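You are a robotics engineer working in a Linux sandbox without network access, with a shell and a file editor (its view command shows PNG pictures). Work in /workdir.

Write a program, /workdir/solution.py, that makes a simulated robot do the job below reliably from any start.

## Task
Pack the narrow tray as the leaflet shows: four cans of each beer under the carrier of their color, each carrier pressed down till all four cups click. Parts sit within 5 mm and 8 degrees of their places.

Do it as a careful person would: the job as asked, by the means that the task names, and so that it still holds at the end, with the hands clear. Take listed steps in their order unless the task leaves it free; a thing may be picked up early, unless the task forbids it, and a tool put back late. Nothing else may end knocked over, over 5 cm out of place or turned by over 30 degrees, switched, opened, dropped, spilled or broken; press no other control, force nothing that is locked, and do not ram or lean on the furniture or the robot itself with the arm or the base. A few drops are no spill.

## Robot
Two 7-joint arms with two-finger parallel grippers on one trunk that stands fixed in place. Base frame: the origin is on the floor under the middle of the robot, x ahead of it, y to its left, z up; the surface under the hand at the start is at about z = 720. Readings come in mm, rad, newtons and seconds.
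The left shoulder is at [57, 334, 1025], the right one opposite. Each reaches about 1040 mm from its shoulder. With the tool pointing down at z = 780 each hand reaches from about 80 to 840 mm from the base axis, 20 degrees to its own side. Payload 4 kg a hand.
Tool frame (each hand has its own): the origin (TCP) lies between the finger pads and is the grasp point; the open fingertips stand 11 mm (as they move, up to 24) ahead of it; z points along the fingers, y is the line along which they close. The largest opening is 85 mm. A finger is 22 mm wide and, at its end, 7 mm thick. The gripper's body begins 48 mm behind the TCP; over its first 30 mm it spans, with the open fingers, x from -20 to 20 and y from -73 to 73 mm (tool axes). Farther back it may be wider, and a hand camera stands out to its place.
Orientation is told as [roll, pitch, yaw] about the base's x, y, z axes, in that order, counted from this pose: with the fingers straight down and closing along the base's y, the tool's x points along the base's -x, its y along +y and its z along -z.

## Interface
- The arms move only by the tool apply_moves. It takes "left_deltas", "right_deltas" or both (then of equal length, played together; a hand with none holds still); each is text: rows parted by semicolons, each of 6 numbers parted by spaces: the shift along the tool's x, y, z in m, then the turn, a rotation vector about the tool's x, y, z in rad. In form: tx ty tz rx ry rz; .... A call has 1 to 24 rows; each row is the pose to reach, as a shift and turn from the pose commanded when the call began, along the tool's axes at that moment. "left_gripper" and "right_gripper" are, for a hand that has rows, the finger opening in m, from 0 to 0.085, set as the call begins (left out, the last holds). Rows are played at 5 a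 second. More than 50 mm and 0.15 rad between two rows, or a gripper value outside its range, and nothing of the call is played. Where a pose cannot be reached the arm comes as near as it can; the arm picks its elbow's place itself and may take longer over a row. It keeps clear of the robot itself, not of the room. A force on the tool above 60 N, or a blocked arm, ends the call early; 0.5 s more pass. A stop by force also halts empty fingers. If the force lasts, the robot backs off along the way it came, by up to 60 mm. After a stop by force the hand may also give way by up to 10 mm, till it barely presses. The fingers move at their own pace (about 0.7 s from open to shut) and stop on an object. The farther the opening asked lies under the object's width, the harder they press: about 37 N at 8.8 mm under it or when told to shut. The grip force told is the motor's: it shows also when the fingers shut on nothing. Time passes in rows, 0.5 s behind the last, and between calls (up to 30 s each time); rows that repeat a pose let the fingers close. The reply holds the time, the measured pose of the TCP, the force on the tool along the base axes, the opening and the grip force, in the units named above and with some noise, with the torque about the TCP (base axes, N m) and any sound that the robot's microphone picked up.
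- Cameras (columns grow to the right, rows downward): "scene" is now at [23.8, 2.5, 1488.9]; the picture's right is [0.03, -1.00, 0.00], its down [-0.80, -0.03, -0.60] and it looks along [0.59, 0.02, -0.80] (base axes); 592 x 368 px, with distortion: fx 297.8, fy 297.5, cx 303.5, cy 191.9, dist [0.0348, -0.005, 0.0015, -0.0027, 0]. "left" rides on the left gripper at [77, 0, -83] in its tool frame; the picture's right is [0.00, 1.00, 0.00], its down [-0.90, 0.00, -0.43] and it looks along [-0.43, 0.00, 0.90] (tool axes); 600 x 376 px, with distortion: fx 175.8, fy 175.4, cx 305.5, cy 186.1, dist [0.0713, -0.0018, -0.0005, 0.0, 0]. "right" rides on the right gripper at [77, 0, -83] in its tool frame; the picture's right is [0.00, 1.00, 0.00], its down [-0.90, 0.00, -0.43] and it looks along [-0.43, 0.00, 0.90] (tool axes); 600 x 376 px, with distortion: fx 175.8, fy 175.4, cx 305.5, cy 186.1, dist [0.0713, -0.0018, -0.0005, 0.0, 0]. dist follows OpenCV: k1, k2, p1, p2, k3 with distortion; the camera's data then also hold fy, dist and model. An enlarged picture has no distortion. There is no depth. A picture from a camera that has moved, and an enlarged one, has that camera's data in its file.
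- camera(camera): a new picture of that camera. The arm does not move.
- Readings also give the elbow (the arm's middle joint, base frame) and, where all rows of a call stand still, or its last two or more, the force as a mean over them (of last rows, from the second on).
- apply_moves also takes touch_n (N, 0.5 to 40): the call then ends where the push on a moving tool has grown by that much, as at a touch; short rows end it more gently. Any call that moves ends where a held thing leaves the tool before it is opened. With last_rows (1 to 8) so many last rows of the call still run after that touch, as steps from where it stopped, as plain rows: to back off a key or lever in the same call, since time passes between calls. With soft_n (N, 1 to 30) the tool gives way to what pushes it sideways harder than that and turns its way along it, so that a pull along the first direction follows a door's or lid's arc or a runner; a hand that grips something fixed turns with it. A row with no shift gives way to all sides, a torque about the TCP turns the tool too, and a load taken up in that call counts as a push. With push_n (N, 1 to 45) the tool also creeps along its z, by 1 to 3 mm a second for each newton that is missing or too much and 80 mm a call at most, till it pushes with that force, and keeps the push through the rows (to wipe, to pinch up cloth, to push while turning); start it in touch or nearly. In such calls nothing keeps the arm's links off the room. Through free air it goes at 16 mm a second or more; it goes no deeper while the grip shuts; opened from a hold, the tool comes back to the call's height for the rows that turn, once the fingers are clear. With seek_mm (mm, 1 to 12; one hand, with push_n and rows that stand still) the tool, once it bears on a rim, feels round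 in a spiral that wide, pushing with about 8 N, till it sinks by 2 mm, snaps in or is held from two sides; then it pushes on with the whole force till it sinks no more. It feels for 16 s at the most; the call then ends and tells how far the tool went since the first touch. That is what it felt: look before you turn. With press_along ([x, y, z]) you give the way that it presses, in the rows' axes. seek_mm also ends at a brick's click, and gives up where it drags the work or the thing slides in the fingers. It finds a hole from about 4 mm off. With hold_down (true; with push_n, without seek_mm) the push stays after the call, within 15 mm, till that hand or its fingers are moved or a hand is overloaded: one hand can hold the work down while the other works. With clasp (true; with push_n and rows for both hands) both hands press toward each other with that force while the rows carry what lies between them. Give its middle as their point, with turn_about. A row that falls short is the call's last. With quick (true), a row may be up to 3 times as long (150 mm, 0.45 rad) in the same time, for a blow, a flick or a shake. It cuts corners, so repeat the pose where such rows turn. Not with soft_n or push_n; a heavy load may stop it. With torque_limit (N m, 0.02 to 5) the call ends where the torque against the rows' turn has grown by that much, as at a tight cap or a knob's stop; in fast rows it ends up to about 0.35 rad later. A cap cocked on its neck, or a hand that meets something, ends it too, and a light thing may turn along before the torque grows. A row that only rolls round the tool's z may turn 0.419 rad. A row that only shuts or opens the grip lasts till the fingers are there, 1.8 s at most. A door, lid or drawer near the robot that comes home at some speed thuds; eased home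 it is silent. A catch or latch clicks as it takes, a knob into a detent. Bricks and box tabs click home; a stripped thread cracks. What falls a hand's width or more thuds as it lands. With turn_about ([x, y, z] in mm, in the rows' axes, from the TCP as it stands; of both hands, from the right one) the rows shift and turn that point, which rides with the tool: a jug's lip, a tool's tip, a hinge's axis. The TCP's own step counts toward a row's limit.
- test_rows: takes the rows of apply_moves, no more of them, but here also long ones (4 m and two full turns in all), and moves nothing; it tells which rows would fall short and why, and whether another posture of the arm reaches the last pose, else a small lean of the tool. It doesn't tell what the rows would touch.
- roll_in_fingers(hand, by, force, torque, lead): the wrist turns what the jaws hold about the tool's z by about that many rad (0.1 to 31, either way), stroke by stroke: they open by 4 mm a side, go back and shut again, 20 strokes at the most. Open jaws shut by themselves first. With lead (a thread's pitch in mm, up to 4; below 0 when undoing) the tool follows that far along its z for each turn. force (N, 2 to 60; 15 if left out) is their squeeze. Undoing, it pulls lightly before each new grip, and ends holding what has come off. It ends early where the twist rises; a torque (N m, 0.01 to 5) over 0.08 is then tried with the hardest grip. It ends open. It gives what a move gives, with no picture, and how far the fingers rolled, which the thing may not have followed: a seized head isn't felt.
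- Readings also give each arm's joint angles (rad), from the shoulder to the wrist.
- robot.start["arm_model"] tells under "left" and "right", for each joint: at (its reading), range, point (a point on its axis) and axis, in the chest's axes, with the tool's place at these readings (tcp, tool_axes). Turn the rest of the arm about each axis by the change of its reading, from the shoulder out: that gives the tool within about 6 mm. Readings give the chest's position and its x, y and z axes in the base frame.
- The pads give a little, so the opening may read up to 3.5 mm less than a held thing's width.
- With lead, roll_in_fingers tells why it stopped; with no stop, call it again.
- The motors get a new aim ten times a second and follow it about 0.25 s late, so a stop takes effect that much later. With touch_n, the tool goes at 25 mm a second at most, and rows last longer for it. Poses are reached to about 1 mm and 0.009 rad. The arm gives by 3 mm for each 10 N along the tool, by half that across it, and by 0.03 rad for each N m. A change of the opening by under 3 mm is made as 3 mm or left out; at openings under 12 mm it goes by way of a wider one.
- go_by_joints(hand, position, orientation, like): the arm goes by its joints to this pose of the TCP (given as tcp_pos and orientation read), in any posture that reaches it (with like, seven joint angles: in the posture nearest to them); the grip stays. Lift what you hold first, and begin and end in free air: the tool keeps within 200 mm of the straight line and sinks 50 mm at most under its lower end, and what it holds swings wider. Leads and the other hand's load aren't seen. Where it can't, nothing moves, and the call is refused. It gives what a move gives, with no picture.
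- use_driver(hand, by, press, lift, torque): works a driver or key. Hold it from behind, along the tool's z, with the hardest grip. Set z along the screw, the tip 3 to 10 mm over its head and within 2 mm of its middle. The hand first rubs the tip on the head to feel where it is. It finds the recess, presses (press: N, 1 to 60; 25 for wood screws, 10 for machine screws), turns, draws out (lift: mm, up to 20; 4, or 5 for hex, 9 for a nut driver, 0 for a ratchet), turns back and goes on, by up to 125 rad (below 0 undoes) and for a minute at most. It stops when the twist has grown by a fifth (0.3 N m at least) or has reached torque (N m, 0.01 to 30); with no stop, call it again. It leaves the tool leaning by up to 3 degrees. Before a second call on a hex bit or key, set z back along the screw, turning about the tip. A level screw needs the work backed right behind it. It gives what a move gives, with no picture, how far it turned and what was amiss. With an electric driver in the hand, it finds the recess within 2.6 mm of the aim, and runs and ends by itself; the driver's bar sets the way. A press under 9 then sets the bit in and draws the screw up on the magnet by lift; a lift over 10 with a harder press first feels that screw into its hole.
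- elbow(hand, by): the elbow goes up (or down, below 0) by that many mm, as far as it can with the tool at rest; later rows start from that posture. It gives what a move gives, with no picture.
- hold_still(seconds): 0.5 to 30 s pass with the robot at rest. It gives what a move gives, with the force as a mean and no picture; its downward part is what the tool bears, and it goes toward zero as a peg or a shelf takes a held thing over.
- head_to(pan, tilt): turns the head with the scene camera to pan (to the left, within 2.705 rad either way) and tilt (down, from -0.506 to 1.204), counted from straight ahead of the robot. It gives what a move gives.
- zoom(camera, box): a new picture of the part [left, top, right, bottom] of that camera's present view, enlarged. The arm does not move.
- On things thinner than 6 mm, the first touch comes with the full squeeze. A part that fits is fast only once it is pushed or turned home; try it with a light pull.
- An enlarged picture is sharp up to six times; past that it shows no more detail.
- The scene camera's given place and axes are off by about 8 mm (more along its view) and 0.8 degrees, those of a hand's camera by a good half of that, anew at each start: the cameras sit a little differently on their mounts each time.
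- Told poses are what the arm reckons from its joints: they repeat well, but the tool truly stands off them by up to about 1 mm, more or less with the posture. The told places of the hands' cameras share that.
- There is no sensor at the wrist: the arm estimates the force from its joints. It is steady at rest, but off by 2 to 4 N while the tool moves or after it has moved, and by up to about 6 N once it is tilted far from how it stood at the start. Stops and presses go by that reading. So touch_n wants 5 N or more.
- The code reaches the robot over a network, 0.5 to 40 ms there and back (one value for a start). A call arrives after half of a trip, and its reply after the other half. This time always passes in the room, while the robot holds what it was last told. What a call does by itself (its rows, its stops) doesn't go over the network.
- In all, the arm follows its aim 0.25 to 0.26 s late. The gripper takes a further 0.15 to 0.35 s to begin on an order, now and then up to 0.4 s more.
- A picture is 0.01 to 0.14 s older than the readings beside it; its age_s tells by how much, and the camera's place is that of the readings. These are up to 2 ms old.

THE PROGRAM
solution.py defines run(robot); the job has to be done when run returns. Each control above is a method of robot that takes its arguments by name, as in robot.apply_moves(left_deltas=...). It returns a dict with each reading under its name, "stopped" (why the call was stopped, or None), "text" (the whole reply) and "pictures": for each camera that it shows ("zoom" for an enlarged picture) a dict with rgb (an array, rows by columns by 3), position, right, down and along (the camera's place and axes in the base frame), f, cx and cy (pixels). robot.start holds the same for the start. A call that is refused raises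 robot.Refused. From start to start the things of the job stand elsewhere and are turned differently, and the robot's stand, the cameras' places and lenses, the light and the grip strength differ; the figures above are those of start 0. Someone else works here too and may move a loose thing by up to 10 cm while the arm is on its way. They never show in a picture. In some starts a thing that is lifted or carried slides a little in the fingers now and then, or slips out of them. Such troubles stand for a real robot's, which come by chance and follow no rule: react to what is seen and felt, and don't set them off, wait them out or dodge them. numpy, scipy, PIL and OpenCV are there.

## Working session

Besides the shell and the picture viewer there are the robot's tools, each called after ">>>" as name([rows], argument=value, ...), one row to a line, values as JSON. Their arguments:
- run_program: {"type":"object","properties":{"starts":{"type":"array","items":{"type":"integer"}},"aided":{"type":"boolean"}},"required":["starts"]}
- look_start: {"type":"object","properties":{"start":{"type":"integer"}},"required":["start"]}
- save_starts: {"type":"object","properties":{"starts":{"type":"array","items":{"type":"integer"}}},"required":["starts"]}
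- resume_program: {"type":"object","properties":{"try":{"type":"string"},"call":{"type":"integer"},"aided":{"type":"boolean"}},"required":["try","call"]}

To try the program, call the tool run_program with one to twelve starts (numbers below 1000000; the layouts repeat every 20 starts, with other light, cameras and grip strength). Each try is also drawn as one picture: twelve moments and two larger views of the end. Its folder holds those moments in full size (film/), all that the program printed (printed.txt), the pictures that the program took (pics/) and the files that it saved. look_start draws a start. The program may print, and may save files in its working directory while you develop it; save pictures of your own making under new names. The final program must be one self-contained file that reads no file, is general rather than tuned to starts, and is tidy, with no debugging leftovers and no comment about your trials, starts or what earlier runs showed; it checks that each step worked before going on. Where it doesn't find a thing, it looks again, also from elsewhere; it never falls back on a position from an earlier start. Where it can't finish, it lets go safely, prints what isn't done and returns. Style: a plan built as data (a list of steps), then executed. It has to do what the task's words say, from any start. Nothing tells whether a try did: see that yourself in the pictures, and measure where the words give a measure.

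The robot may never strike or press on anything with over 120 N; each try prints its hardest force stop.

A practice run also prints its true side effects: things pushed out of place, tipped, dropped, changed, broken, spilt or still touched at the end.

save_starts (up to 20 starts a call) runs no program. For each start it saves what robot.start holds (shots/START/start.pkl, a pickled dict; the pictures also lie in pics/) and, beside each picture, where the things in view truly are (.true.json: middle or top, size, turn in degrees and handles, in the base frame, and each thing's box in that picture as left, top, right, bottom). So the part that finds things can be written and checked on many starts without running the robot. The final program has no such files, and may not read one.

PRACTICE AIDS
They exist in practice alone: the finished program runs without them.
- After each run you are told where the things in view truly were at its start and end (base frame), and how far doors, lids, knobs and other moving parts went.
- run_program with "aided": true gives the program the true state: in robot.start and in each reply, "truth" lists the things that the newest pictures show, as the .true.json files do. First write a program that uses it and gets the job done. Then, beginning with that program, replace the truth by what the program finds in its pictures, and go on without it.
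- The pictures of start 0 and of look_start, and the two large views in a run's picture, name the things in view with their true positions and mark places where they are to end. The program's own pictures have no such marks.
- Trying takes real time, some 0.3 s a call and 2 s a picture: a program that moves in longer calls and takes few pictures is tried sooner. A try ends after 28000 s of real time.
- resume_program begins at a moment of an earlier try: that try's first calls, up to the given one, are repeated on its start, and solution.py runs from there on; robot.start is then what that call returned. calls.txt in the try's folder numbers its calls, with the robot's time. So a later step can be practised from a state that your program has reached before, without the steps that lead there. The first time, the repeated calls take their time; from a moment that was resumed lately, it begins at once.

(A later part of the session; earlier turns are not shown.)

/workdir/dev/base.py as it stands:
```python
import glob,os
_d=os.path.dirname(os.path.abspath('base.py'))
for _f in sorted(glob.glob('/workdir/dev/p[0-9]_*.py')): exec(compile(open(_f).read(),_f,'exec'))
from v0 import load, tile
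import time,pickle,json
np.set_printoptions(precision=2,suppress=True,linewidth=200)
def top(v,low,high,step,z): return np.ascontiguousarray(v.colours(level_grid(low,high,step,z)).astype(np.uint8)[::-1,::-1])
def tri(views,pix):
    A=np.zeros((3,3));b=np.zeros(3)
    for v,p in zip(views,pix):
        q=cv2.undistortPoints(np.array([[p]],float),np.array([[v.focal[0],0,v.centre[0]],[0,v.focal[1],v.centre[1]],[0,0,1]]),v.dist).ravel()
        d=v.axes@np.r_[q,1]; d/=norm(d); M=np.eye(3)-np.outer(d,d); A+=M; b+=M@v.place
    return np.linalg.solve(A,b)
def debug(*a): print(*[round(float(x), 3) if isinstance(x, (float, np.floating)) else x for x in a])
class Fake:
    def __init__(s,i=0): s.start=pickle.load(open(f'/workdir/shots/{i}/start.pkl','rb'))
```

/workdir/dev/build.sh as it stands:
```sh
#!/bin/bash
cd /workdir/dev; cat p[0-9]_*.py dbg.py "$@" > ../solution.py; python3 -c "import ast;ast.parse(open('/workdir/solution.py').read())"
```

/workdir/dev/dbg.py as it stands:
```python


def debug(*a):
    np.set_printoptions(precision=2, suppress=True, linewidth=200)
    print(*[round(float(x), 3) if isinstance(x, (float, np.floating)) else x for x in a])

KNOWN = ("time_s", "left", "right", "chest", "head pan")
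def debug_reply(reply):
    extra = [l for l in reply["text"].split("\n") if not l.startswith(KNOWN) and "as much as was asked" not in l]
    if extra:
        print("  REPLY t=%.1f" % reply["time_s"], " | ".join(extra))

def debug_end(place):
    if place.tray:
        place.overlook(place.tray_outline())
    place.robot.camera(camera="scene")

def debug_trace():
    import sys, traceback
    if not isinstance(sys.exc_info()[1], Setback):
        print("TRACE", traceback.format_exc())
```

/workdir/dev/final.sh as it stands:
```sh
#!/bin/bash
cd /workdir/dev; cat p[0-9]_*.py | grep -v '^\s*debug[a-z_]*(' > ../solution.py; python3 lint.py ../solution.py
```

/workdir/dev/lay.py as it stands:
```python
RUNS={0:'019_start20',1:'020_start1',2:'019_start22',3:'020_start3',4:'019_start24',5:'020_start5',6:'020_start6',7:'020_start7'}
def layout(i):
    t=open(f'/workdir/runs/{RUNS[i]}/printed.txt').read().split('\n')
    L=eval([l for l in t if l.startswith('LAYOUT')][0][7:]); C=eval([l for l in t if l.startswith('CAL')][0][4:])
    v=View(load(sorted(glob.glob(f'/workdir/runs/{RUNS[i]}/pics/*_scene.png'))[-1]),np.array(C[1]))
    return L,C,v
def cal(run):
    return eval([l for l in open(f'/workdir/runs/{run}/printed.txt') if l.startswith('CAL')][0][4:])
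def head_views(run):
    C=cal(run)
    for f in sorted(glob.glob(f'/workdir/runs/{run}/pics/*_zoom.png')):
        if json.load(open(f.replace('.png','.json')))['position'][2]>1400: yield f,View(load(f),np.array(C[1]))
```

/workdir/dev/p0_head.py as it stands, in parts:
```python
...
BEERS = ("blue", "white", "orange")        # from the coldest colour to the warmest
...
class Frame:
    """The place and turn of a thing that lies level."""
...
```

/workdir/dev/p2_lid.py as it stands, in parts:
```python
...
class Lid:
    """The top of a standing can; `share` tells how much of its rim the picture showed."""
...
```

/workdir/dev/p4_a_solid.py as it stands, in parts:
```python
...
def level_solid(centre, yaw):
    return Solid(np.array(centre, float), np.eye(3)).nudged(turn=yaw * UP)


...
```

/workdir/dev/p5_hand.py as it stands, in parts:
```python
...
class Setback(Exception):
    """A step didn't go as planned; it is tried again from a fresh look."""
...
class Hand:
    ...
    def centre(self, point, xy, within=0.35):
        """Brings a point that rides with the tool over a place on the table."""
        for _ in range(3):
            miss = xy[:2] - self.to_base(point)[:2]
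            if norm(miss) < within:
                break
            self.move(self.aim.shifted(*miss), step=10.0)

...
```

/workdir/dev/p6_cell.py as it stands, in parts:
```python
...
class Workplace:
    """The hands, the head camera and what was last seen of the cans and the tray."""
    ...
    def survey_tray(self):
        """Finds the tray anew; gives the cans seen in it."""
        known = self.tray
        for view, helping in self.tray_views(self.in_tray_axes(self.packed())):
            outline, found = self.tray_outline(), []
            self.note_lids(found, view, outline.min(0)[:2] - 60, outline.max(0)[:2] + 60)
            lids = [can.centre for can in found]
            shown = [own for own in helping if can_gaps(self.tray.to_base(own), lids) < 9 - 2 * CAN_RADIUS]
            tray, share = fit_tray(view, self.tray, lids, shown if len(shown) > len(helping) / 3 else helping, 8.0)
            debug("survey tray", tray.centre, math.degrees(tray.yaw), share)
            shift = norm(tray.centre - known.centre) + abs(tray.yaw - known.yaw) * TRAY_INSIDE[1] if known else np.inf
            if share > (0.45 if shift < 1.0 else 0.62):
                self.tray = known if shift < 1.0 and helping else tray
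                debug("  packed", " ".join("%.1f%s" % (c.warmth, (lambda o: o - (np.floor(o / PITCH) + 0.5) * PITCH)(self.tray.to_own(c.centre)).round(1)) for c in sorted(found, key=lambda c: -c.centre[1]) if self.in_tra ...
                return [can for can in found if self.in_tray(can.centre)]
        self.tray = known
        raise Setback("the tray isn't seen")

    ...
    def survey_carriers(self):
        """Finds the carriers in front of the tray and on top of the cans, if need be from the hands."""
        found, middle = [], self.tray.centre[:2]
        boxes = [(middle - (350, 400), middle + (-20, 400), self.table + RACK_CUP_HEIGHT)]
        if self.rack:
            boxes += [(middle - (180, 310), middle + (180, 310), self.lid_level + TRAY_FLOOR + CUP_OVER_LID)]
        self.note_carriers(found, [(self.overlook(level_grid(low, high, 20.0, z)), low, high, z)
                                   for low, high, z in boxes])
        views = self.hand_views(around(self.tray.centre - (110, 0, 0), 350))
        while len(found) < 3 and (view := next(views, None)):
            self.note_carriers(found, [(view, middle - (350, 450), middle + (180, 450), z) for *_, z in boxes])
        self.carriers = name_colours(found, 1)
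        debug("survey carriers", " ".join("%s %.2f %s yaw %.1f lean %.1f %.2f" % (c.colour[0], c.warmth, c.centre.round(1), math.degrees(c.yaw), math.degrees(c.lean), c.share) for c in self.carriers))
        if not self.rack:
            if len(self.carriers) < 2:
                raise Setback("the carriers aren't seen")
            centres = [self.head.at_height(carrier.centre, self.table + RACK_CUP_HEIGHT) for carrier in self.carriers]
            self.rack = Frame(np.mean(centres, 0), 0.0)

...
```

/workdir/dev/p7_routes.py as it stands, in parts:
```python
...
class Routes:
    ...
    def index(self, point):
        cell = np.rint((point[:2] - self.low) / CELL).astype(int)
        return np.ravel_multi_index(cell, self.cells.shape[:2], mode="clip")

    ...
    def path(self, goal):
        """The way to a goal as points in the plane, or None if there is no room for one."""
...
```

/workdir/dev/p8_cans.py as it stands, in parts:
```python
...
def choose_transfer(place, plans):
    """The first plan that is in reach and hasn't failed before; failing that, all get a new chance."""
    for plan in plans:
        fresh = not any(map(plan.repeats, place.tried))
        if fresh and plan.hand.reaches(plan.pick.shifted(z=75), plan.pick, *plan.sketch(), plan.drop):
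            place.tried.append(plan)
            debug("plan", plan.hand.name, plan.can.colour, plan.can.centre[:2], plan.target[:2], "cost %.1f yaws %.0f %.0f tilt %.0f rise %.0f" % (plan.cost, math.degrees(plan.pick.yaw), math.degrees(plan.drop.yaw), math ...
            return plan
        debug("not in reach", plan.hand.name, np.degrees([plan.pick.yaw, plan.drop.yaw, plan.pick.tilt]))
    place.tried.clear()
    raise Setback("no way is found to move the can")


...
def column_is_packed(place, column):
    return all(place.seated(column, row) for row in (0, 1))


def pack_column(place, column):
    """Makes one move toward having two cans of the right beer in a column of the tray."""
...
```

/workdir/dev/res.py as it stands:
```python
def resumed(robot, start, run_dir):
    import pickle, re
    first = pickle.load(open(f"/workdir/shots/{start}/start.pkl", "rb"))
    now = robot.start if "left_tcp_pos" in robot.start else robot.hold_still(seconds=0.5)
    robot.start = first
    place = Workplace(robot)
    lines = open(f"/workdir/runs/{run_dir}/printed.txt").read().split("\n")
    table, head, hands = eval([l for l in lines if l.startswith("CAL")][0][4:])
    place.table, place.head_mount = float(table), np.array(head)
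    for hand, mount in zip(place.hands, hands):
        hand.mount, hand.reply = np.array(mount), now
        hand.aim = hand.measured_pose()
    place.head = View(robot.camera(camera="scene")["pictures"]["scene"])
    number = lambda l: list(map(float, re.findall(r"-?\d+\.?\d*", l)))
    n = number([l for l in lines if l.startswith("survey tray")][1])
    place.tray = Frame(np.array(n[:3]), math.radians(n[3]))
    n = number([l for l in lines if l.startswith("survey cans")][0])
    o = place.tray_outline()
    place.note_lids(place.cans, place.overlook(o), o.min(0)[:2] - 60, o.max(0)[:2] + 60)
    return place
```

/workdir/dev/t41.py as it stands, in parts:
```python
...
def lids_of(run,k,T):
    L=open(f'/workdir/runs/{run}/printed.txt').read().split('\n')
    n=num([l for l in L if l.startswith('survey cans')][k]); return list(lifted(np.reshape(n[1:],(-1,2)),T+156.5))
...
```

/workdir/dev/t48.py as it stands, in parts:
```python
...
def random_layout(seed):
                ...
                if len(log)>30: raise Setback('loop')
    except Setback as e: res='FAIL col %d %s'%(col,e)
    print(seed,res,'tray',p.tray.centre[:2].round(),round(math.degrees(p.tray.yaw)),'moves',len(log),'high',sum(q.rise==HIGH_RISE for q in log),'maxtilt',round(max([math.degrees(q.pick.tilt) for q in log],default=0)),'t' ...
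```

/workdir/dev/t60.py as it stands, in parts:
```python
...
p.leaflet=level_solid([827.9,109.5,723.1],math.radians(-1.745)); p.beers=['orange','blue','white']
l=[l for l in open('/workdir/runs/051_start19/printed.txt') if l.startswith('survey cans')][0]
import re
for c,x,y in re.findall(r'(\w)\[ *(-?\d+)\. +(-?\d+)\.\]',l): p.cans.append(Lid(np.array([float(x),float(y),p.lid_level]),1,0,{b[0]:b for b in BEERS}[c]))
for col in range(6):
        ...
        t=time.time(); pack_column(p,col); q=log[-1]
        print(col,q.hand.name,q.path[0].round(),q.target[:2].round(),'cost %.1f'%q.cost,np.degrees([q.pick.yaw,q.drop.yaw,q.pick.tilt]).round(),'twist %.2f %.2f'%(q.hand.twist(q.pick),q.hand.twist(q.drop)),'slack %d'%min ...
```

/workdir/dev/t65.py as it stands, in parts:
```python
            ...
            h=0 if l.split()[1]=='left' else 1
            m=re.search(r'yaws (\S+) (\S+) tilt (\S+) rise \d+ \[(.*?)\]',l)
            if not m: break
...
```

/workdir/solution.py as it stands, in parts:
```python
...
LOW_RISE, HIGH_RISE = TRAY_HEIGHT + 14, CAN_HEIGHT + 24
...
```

```bash
cd /workdir/dev; cat > t69.py <<'EOF'
src=open('t48.py').read(); exec(src[:src.index('log=[]')])
import re
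log=[]
def real_layout(run):
    L=open(f'/workdir/runs/{run}/printed.txt').read().split('\n'); p=Workplace(Fake(19))
    nums=lambda l:[float(x) for x in re.findall(r'-?\d+\.?\d*',l)]
    t=nums([l for l in L if l.startswith('survey tray')][0]); p.tray=Frame(np.array(t[:3]),math.radians(t[3]))
    l=[l for l in L if l.startswith('LEAFLET')][-1]; t=nums(l); p.leaflet=level_solid(t[:3],math.radians(t[3])); p.beers=re.findall(r"'(\w+)'",l)
    l=[l for l in L if l.startswith('survey carriers')][0]; p.rack=Frame(np.mean([np.array(x.split(),float) for x in re.findall(r'\[(.*?)\]',l)],0),0.0)
    l=[l for l in L if l.startswith('survey cans')][0]
    for c,x,y in re.findall(r'(\w)\[ *(-?\d+)\. +(-?\d+)\.\]',l): p.cans.append(Lid(np.array([float(x),float(y),p.lid_level]),1,0,{b[0]:b for b in BEERS}[c]))
    return p
def move_can(place,plans):
    plan=choose_transfer(place,plans); plan.can.true=plan.target+np.r_[np.clip(R.normal(0,.7,2),-1.4,1.4),0]; log.append(plan)
    for c in place.cans:
        if not hasattr(c,'true'): c.true=c.centre
        c.centre=c.true+np.r_[R.normal(0,.2,2),0]
verbose='v' in sys.argv
for arg in sys.argv[1:]:
  if arg=='v': continue
  for name in (range(*map(int,arg.split('-'))) if '-' in arg else [arg]):
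    R=np.random.default_rng(abs(hash(name))%1000 if isinstance(name,str) else name)
    p=real_layout(name) if isinstance(name,str) else random_layout(name); log.clear(); t=time.time(); res='ok'
    try:
        for col in range(6):
            while not column_is_packed(p,col):
                t1=time.time(); pack_column(p,col); q=log[-1]
                if verbose: print('  ',col,q.hand.name,q.path[0].round(),q.target[:2].round(),'cost %.1f'%q.cost,np.degrees([q.pick.yaw,q.drop.yaw,q.pick.tilt]).round(),'slack %d'%min(map(q.hand.slack,[q.pick,q.drop])),q.rise,'t %.1f'%(time.time()-t1))
                if len(log)>30: raise Setback('loop')
    except Setback as e: res='FAIL col %d %s'%(col,e)
    print(name,res,'tray',p.tray.centre[:2].round(),round(math.degrees(p.tray.yaw)),'moves',len(log),'high',sum(q.rise==HIGH_RISE for q in log),'tilts',[round(math.degrees(q.pick.tilt)) for q in log],'t',round(time.time()-t),flush=True)
EOF
export OMP_NUM_THREADS=1; (python3 t69.py v 056_start39 056_start59 051_start19 > /tmp/a.txt 2>&1 &  python3 t69.py 056_start30 056_start37 046_start8{0,1,2,3,4,5,6,7} > /tmp/b.txt 2>&1; wait); cat /tmp/a.txt /tmp/b.txt
```

```text
   0 left [626. 284.] [730. 169.] cost 3.9 [ 6. -1.  8.] slack 57 73.2 t 1.4
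   0 left [733. 427.] [663. 170.] cost 2.3 [21. -1.  8.] slack 68 73.2 t 0.2
   1 left [ 505. -282.] [729. 102.] cost 11.6 [-46.  44.  20.] slack 43 73.2 t 2.3
   1 right [ 625. -382.] [662. 103.] cost 5.9 [-9. 44. 14.] slack 43 73.2 t 0.3
   2 left [623. 447.] [728.  35.] cost 11.6 [ 51. 111. -20.] slack 48 73.2 t 2.1
   2 left [525. 302.] [661.  36.] cost 5.2 [ 6. 44.  8.] slack 48 73.2 t 0.4
   3 right [ 725. -282.] [726. -32.] cost 8.4 [ -91. -129.  -14.] slack 44 73.2 t 2.7
   3 right [ 501. -382.] [659. -31.] cost 4.8 [-16. -46.   0.] slack 35 73.2 t 0.4
   4 left [477. 421.] [725. -99.] cost 29.4 [ 21. 111. -25.] slack 19 73.2 t 3.7
   4 left [736. 292.] [658. -98.] cost 11.4 [  6. -46.  14.] slack 42 73.2 t 0.4
   5 right [ 731. -398.] [ 724. -166.] cost 5.7 [-114. -106.   -8.] slack 44 73.2 t 2.1
   5 right [ 623. -267.] [ 657. -165.] cost 2.2 [ -1. -46.   0.] slack 85 73.2 t 0.3
056_start39 ok tray [694.   2.] -1 moves 12 high 0 tilts [8, 8, 20, 14, -20, 8, -14, 0, -25, 14, -8, 0] t 16
   0 left [626. 285.] [730. 169.] cost 4.0 [ 6. -1.  8.] slack 57 73.2 t 1.6
   0 left [733. 428.] [663. 170.] cost 2.4 [21. -1.  8.] slack 68 73.2 t 0.2
   1 left [ 506. -282.] [729. 102.] cost 11.7 [-46.  44.  20.] slack 43 73.2 t 2.5
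   1 right [ 625. -382.] [662. 103.] cost 6.6 [-9. 44. 14.] slack 43 73.2 t 0.3
   2 left [525. 303.] [728.  35.] cost 11.3 [  6. 111. -20.] slack 49 73.2 t 2.2
   2 left [623. 448.] [661.  36.] cost 5.6 [21. 44.  8.] slack 49 73.2 t 0.4
   3 right [ 725. -282.] [726. -32.] cost 8.6 [ -91. -129.  -14.] slack 44 73.2 t 2.7
   3 right [ 500. -382.] [659. -31.] cost 4.5 [-16. -46.   0.] slack 35 73.2 t 0.4
   4 left [477. 422.] [725. -99.] cost 30.0 [ 21. 111. -25.] slack 19 73.2 t 3.8
   4 left [736. 293.] [658. -98.] cost 11.8 [  6. -46.  14.] slack 43 73.2 t 0.4
   5 right [ 731. -398.] [ 724. -166.] cost 5.8 [-114. -106.   -8.] slack 44 73.2 t 2.2
   5 right [ 623. -266.] [ 657. -164.] cost 2.4 [  -1. -136.    0.] slack 85 73.2 t 0.3
056_start59 ok tray [693.   2.] -1 moves 12 high 0 tilts [8, 8, 20, 14, -20, 8, -14, 0, -25, 14, -8, 0] t 17
   0 left [625. 285.] [730. 170.] cost 3.9 [ 7. -1.  8.] slack 58 73.2 t 1.5
   0 left [732. 428.] [663. 171.] cost 2.3 [22. -1.  8.] slack 69 73.2 t 0.2
   1 left [ 506. -282.] [729. 103.] cost 11.8 [-46.  44.  20.] slack 43 73.2 t 2.4
   1 right [ 626. -381.] [662. 104.] cost 5.7 [-8. 44. 14.] slack 42 73.2 t 0.3
   2 left [622. 448.] [728.  36.] cost 11.8 [ 44. 112. -20.] slack 42 73.2 t 2.1
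   2 left [524. 302.] [661.  37.] cost 5.2 [ 7. 44.  0.] slack 34 73.2 t 0.3
   3 right [ 726. -281.] [726. -31.] cost 8.4 [ -91. -128.  -14.] slack 43 73.2 t 2.1
   3 right [ 502. -382.] [659. -30.] cost 4.9 [ -16. -136.   -8.] slack 79 73.2 t 0.4
   4 left [476. 421.] [725. -98.] cost 28.9 [ 22. 112. -25.] slack 22 73.2 t 3.5
   4 left [735. 293.] [ 471. -284.] cost 18.1 [  7. -53.  14.] slack 41 73.2 t 5.2
   4 right [ 624. -266.] [658. -97.] cost 3.8 [  -1. -136.    0.] slack 65 73.2 t 0.3
   5 right [ 732. -397.] [ 724. -165.] cost 5.4 [-113. -113.   -8.] slack 46 73.2 t 1.9
   5 right [ 472. -285.] [ 657. -164.] cost 2.1 [ -1. -46.   0.] slack 84 73.2 t 0.3
051_start19 ok tray [693.   3.] -1 moves 13 high 0 tilts [8, 8, 20, 14, -20, 0, -14, -8, -25, 14, 0, -8, 0] t 20
056_start30 ok tray [552. -34.] -10 moves 12 high 0 tilts [0, 0, 0, 0, 0, 0, 0, 0, -8, 0, 0, 0] t 19
056_start37 ok tray [641. -46.] 1 moves 12 high 0 tilts [0, 14, -14, 0, -8, 0, 8, 0, -25, -25, 0, 0] t 17
046_start80 ok tray [579.   8.] 3 moves 12 high 0 tilts [0, 8, 8, 0, 0, 0, 0, 0, -8, 0, 0, 0] t 17
046_start81 ok tray [494.  34.] -9 moves 12 high 0 tilts [0, 0, 0, 0, 0, 0, 0, 0, -8, 0, 0, 0] t 20
046_start82 ok tray [620. -22.] -2 moves 12 high 0 tilts [8, 0, -14, 0, -8, 0, 8, 0, -20, 8, 0, 0] t 18
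046_start83 ok tray [523.  97.] 15 moves 12 high 0 tilts [0, 0, 0, 0, 0, 0, 0, 0, 0, 0, 0, 0] t 19
046_start84 ok tray [579. -89.] 0 moves 12 high 0 tilts [0, 8, 0, 0, 0, 0, 0, 0, -20, 8, 0, 0] t 17
046_start85 ok tray [540. -24.] 3 moves 12 high 0 tilts [0, 0, 0, 0, 0, 0, 0, 0, -8, 0, 0, 0] t 19
046_start86 ok tray [543. -30.] -1 moves 12 high 0 tilts [0, 0, 0, 0, 0, 0, 0, 0, -8, 0, 0, 0] t 19
046_start87 ok tray [475.  50.] 4 moves 12 high 0 tilts [0, 0, 0, 0, 0, 0, -8, 0, 0, 0, 0, 0] t 19
```

```bash
cd /workdir/dev; export OMP_NUM_THREADS=1; (timeout 540 python3 t69.py 0-16 > /tmp/a.txt 2>&1 &  timeout 540 python3 t69.py 16-32 > /tmp/b.txt 2>&1; wait); cat /tmp/a.txt /tmp/b.txt; grep -n "LIP_RADIUS" p*.py; grep -n "to_arms" p8_cans.py
```

```text
0 ok tray [622. -46.] -4 moves 13 high 0 tilts [0, 8, -14, 0, -8, 0, 8, 0, -25, 0, -8, 0, 0] t 23
1 ok tray [588.  90.] -3 moves 12 high 0 tilts [0, 14, 20, 14, 0, 0, 8, 0, 0, 0, 0, 0] t 17
2 ok tray [521. -40.] 3 moves 12 high 0 tilts [0, 0, 0, 0, 0, 0, 0, 0, 8, 0, 0, 0] t 19
3 ok tray [473. -53.] 2 moves 12 high 0 tilts [0, 0, -8, 0, 0, 0, 0, 0, 0, 0, 0, 0] t 19
4 ok tray [705.   2.] 4 moves 15 high 0 tilts [0, 8, 0, -25, 14, 0, -20, 14, -20, -8, -25, 0, -20, -14, 0] t 53
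5 ok tray [667.  62.] -7 moves 12 high 0 tilts [0, 8, 14, 20, -8, 0, -14, 8, -20, 8, 8, 0] t 14
6 ok tray [595. -31.] -1 moves 12 high 0 tilts [0, 8, 8, 0, 0, 0, 8, 0, 8, 0, 0, 0] t 16
7 ok tray [619.  79.] 2 moves 12 high 0 tilts [0, 0, 14, 0, 8, 0, 14, 0, -8, 0, 0, 0] t 15
8 ok tray [538.  97.] 9 moves 12 high 0 tilts [0, 0, 8, 14, 0, 0, 0, 0, 0, 0, 0, 0] t 18
9 ok tray [685. -43.] 9 moves 14 high 0 tilts [0, 0, 0, -20, -8, -14, 0, -14, 0, 8, -20, -20, 14, 0] t 42
10 ok tray [708. -58.] -11 moves 13 high 0 tilts [20, 8, -25, 14, -25, 20, -14, 0, -20, 8, 14, 8, 0] t 20
11 ok tray [485.  -0.] 1 moves 13 high 0 tilts [0, 0, 0, -8, 0, 0, 0, 0, 0, 0, 0, 0, -8] t 56
12 ok tray [518.  89.] -10 moves 12 high 0 tilts [0, 0, 0, 8, 0, 0, 0, 0, 0, 0, 0, 0] t 20
13 ok tray [683.  71.] 2 moves 12 high 0 tilts [0, 14, 8, 20, -8, 8, -20, -8, -20, 8, -14, 0] t 18
14 ok tray [674. -28.] 2 moves 13 high 0 tilts [8, 0, -20, 8, -14, 8, -8, 0, -25, 0, -14, 0, 0] t 25
15 ok tray [637.  63.] -1 moves 12 high 0 tilts [8, 0, 20, 14, 0, 0, -14, 0, -14, 0, 0, 0] t 19
16 ok tray [603. -14.] -3 moves 13 high 0 tilts [0, 8, -14, 0, 0, 0, 0, 0, 0, -14, 0, 8, 0] t 43
17 ok tray [678. -68.] 0 moves 12 high 0 tilts [0, 8, -20, 8, -20, 8, -8, 0, -25, 8, 0, 0] t 15
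18 ok tray [558.  43.] -13 moves 12 high 0 tilts [0, 0, 14, 8, 0, 0, 0, 0, 0, 0, 0, 0] t 18
19 ok tray [564.  85.] -2 moves 12 high 0 tilts [0, 0, 20, 8, 0, 0, 0, 0, 0, 0, 0, 0] t 18
20 ok tray [526.  -8.] -3 moves 12 high 0 tilts [0, 0, 0, 0, 0, 0, 0, 0, 0, 0, 0, 0] t 20
21 ok tray [661.  21.] 2 moves 12 high 0 tilts [14, 8, -25, 14, -8, 0, -14, 0, -20, 8, 8, 0] t 17
22 ok tray [549. -60.] -3 moves 12 high 0 tilts [0, 0, 0, 0, 8, 0, 0, 0, -25, 0, 0, 0] t 17
23 ok tray [637.  28.] -3 moves 12 high 0 tilts [0, 0, 20, 8, 8, 0, -8, 0, -14, 8, 0, 0] t 15
24 ok tray [539. -19.] 1 moves 12 high 0 tilts [0, 0, 0, 0, 0, 0, 0, 0, -8, 0, 0, 0] t 18
25 ok tray [ 493. -100.] -2 moves 12 high 0 tilts [0, 0, 0, 0, 0, 0, 0, 0, 0, 0, 0, 0] t 18
26 ok tray [583. -53.] 7 moves 13 high 0 tilts [0, 0, 8, 8, -20, 0, 0, 0, 0, -20, -8, 0, 0] t 25
27 ok tray [638. -37.] -3 moves 12 high 0 tilts [0, 8, -14, 8, -14, 0, 8, 0, -25, -14, 8, 0] t 17
28 ok tray [680.  77.] 2 moves 12 high 0 tilts [0, 0, -25, 20, -8, 0, -20, -8, -20, 14, -8, 0] t 16
29 ok tray [464.   1.] -8 moves 12 high 0 tilts [0, 0, 0, 0, 8, 0, 0, 0, 0, 0, 0, -8] t 21
30 ok tray [514. -14.] -3 moves 12 high 0 tilts [0, 0, 0, 0, 0, 0, 0, 0, 14, 8, 0, 0] t 22
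31 ok tray [694. -86.] 1 moves 12 high 0 tilts [20, 0, -20, -8, -25, 8, -8, 0, 20, -25, 8, 0] t 19
p0_head.py:21:LIP_RADIUS, RIM_RADIUS, PANEL_RADIUS, PANEL_DEPTH = 27.3, 25.65, 23.15, 4.1
p2_lid.py:72:            band, lip = lid_edges(view, lid)[0], lid_edges(view, lid, LIP_RADIUS / RIM_RADIUS)[0]
173:    to_target, to_arms = nearing(target), nearing(*(hand.shoulder for hand in place.hands))
174:    for costs in (to_target, to_target + norm(spots - can.centre), to_arms):
177:            if onward or costs is to_arms:
```

```bash
cd /workdir/dev; mkdir -p old/v53 && cp p*.py old/v53/; ./final.sh; ./build.sh; cat > /workdir/dev/rep.sh <<'EOF'
#!/bin/bash
for d in "$@"; do echo "== $d plans $(grep -c '^plan' $d/printed.txt) min lid share $(grep '^lid_drop' $d/printed.txt | awk '{print $2}' | sort -n | head -3 | tr '\n' ' ') tilts $(grep '^plan' $d/printed.txt | sed 's/.*tilt \([-0-9]*\).*/\1/' | tr '\n' ' ')"
grep -E "^(Setback|Not done|short|TRACE|stand|lying)|REPLY" $d/printed.txt | grep -v "heard: snap" | grep -v "REPLY.*left the tool" | sed 's/; the commanded.*//' | cut -c1-230; done
EOF
chmod +x rep.sh
```

```text
2098 lines; debug mentions 0
```

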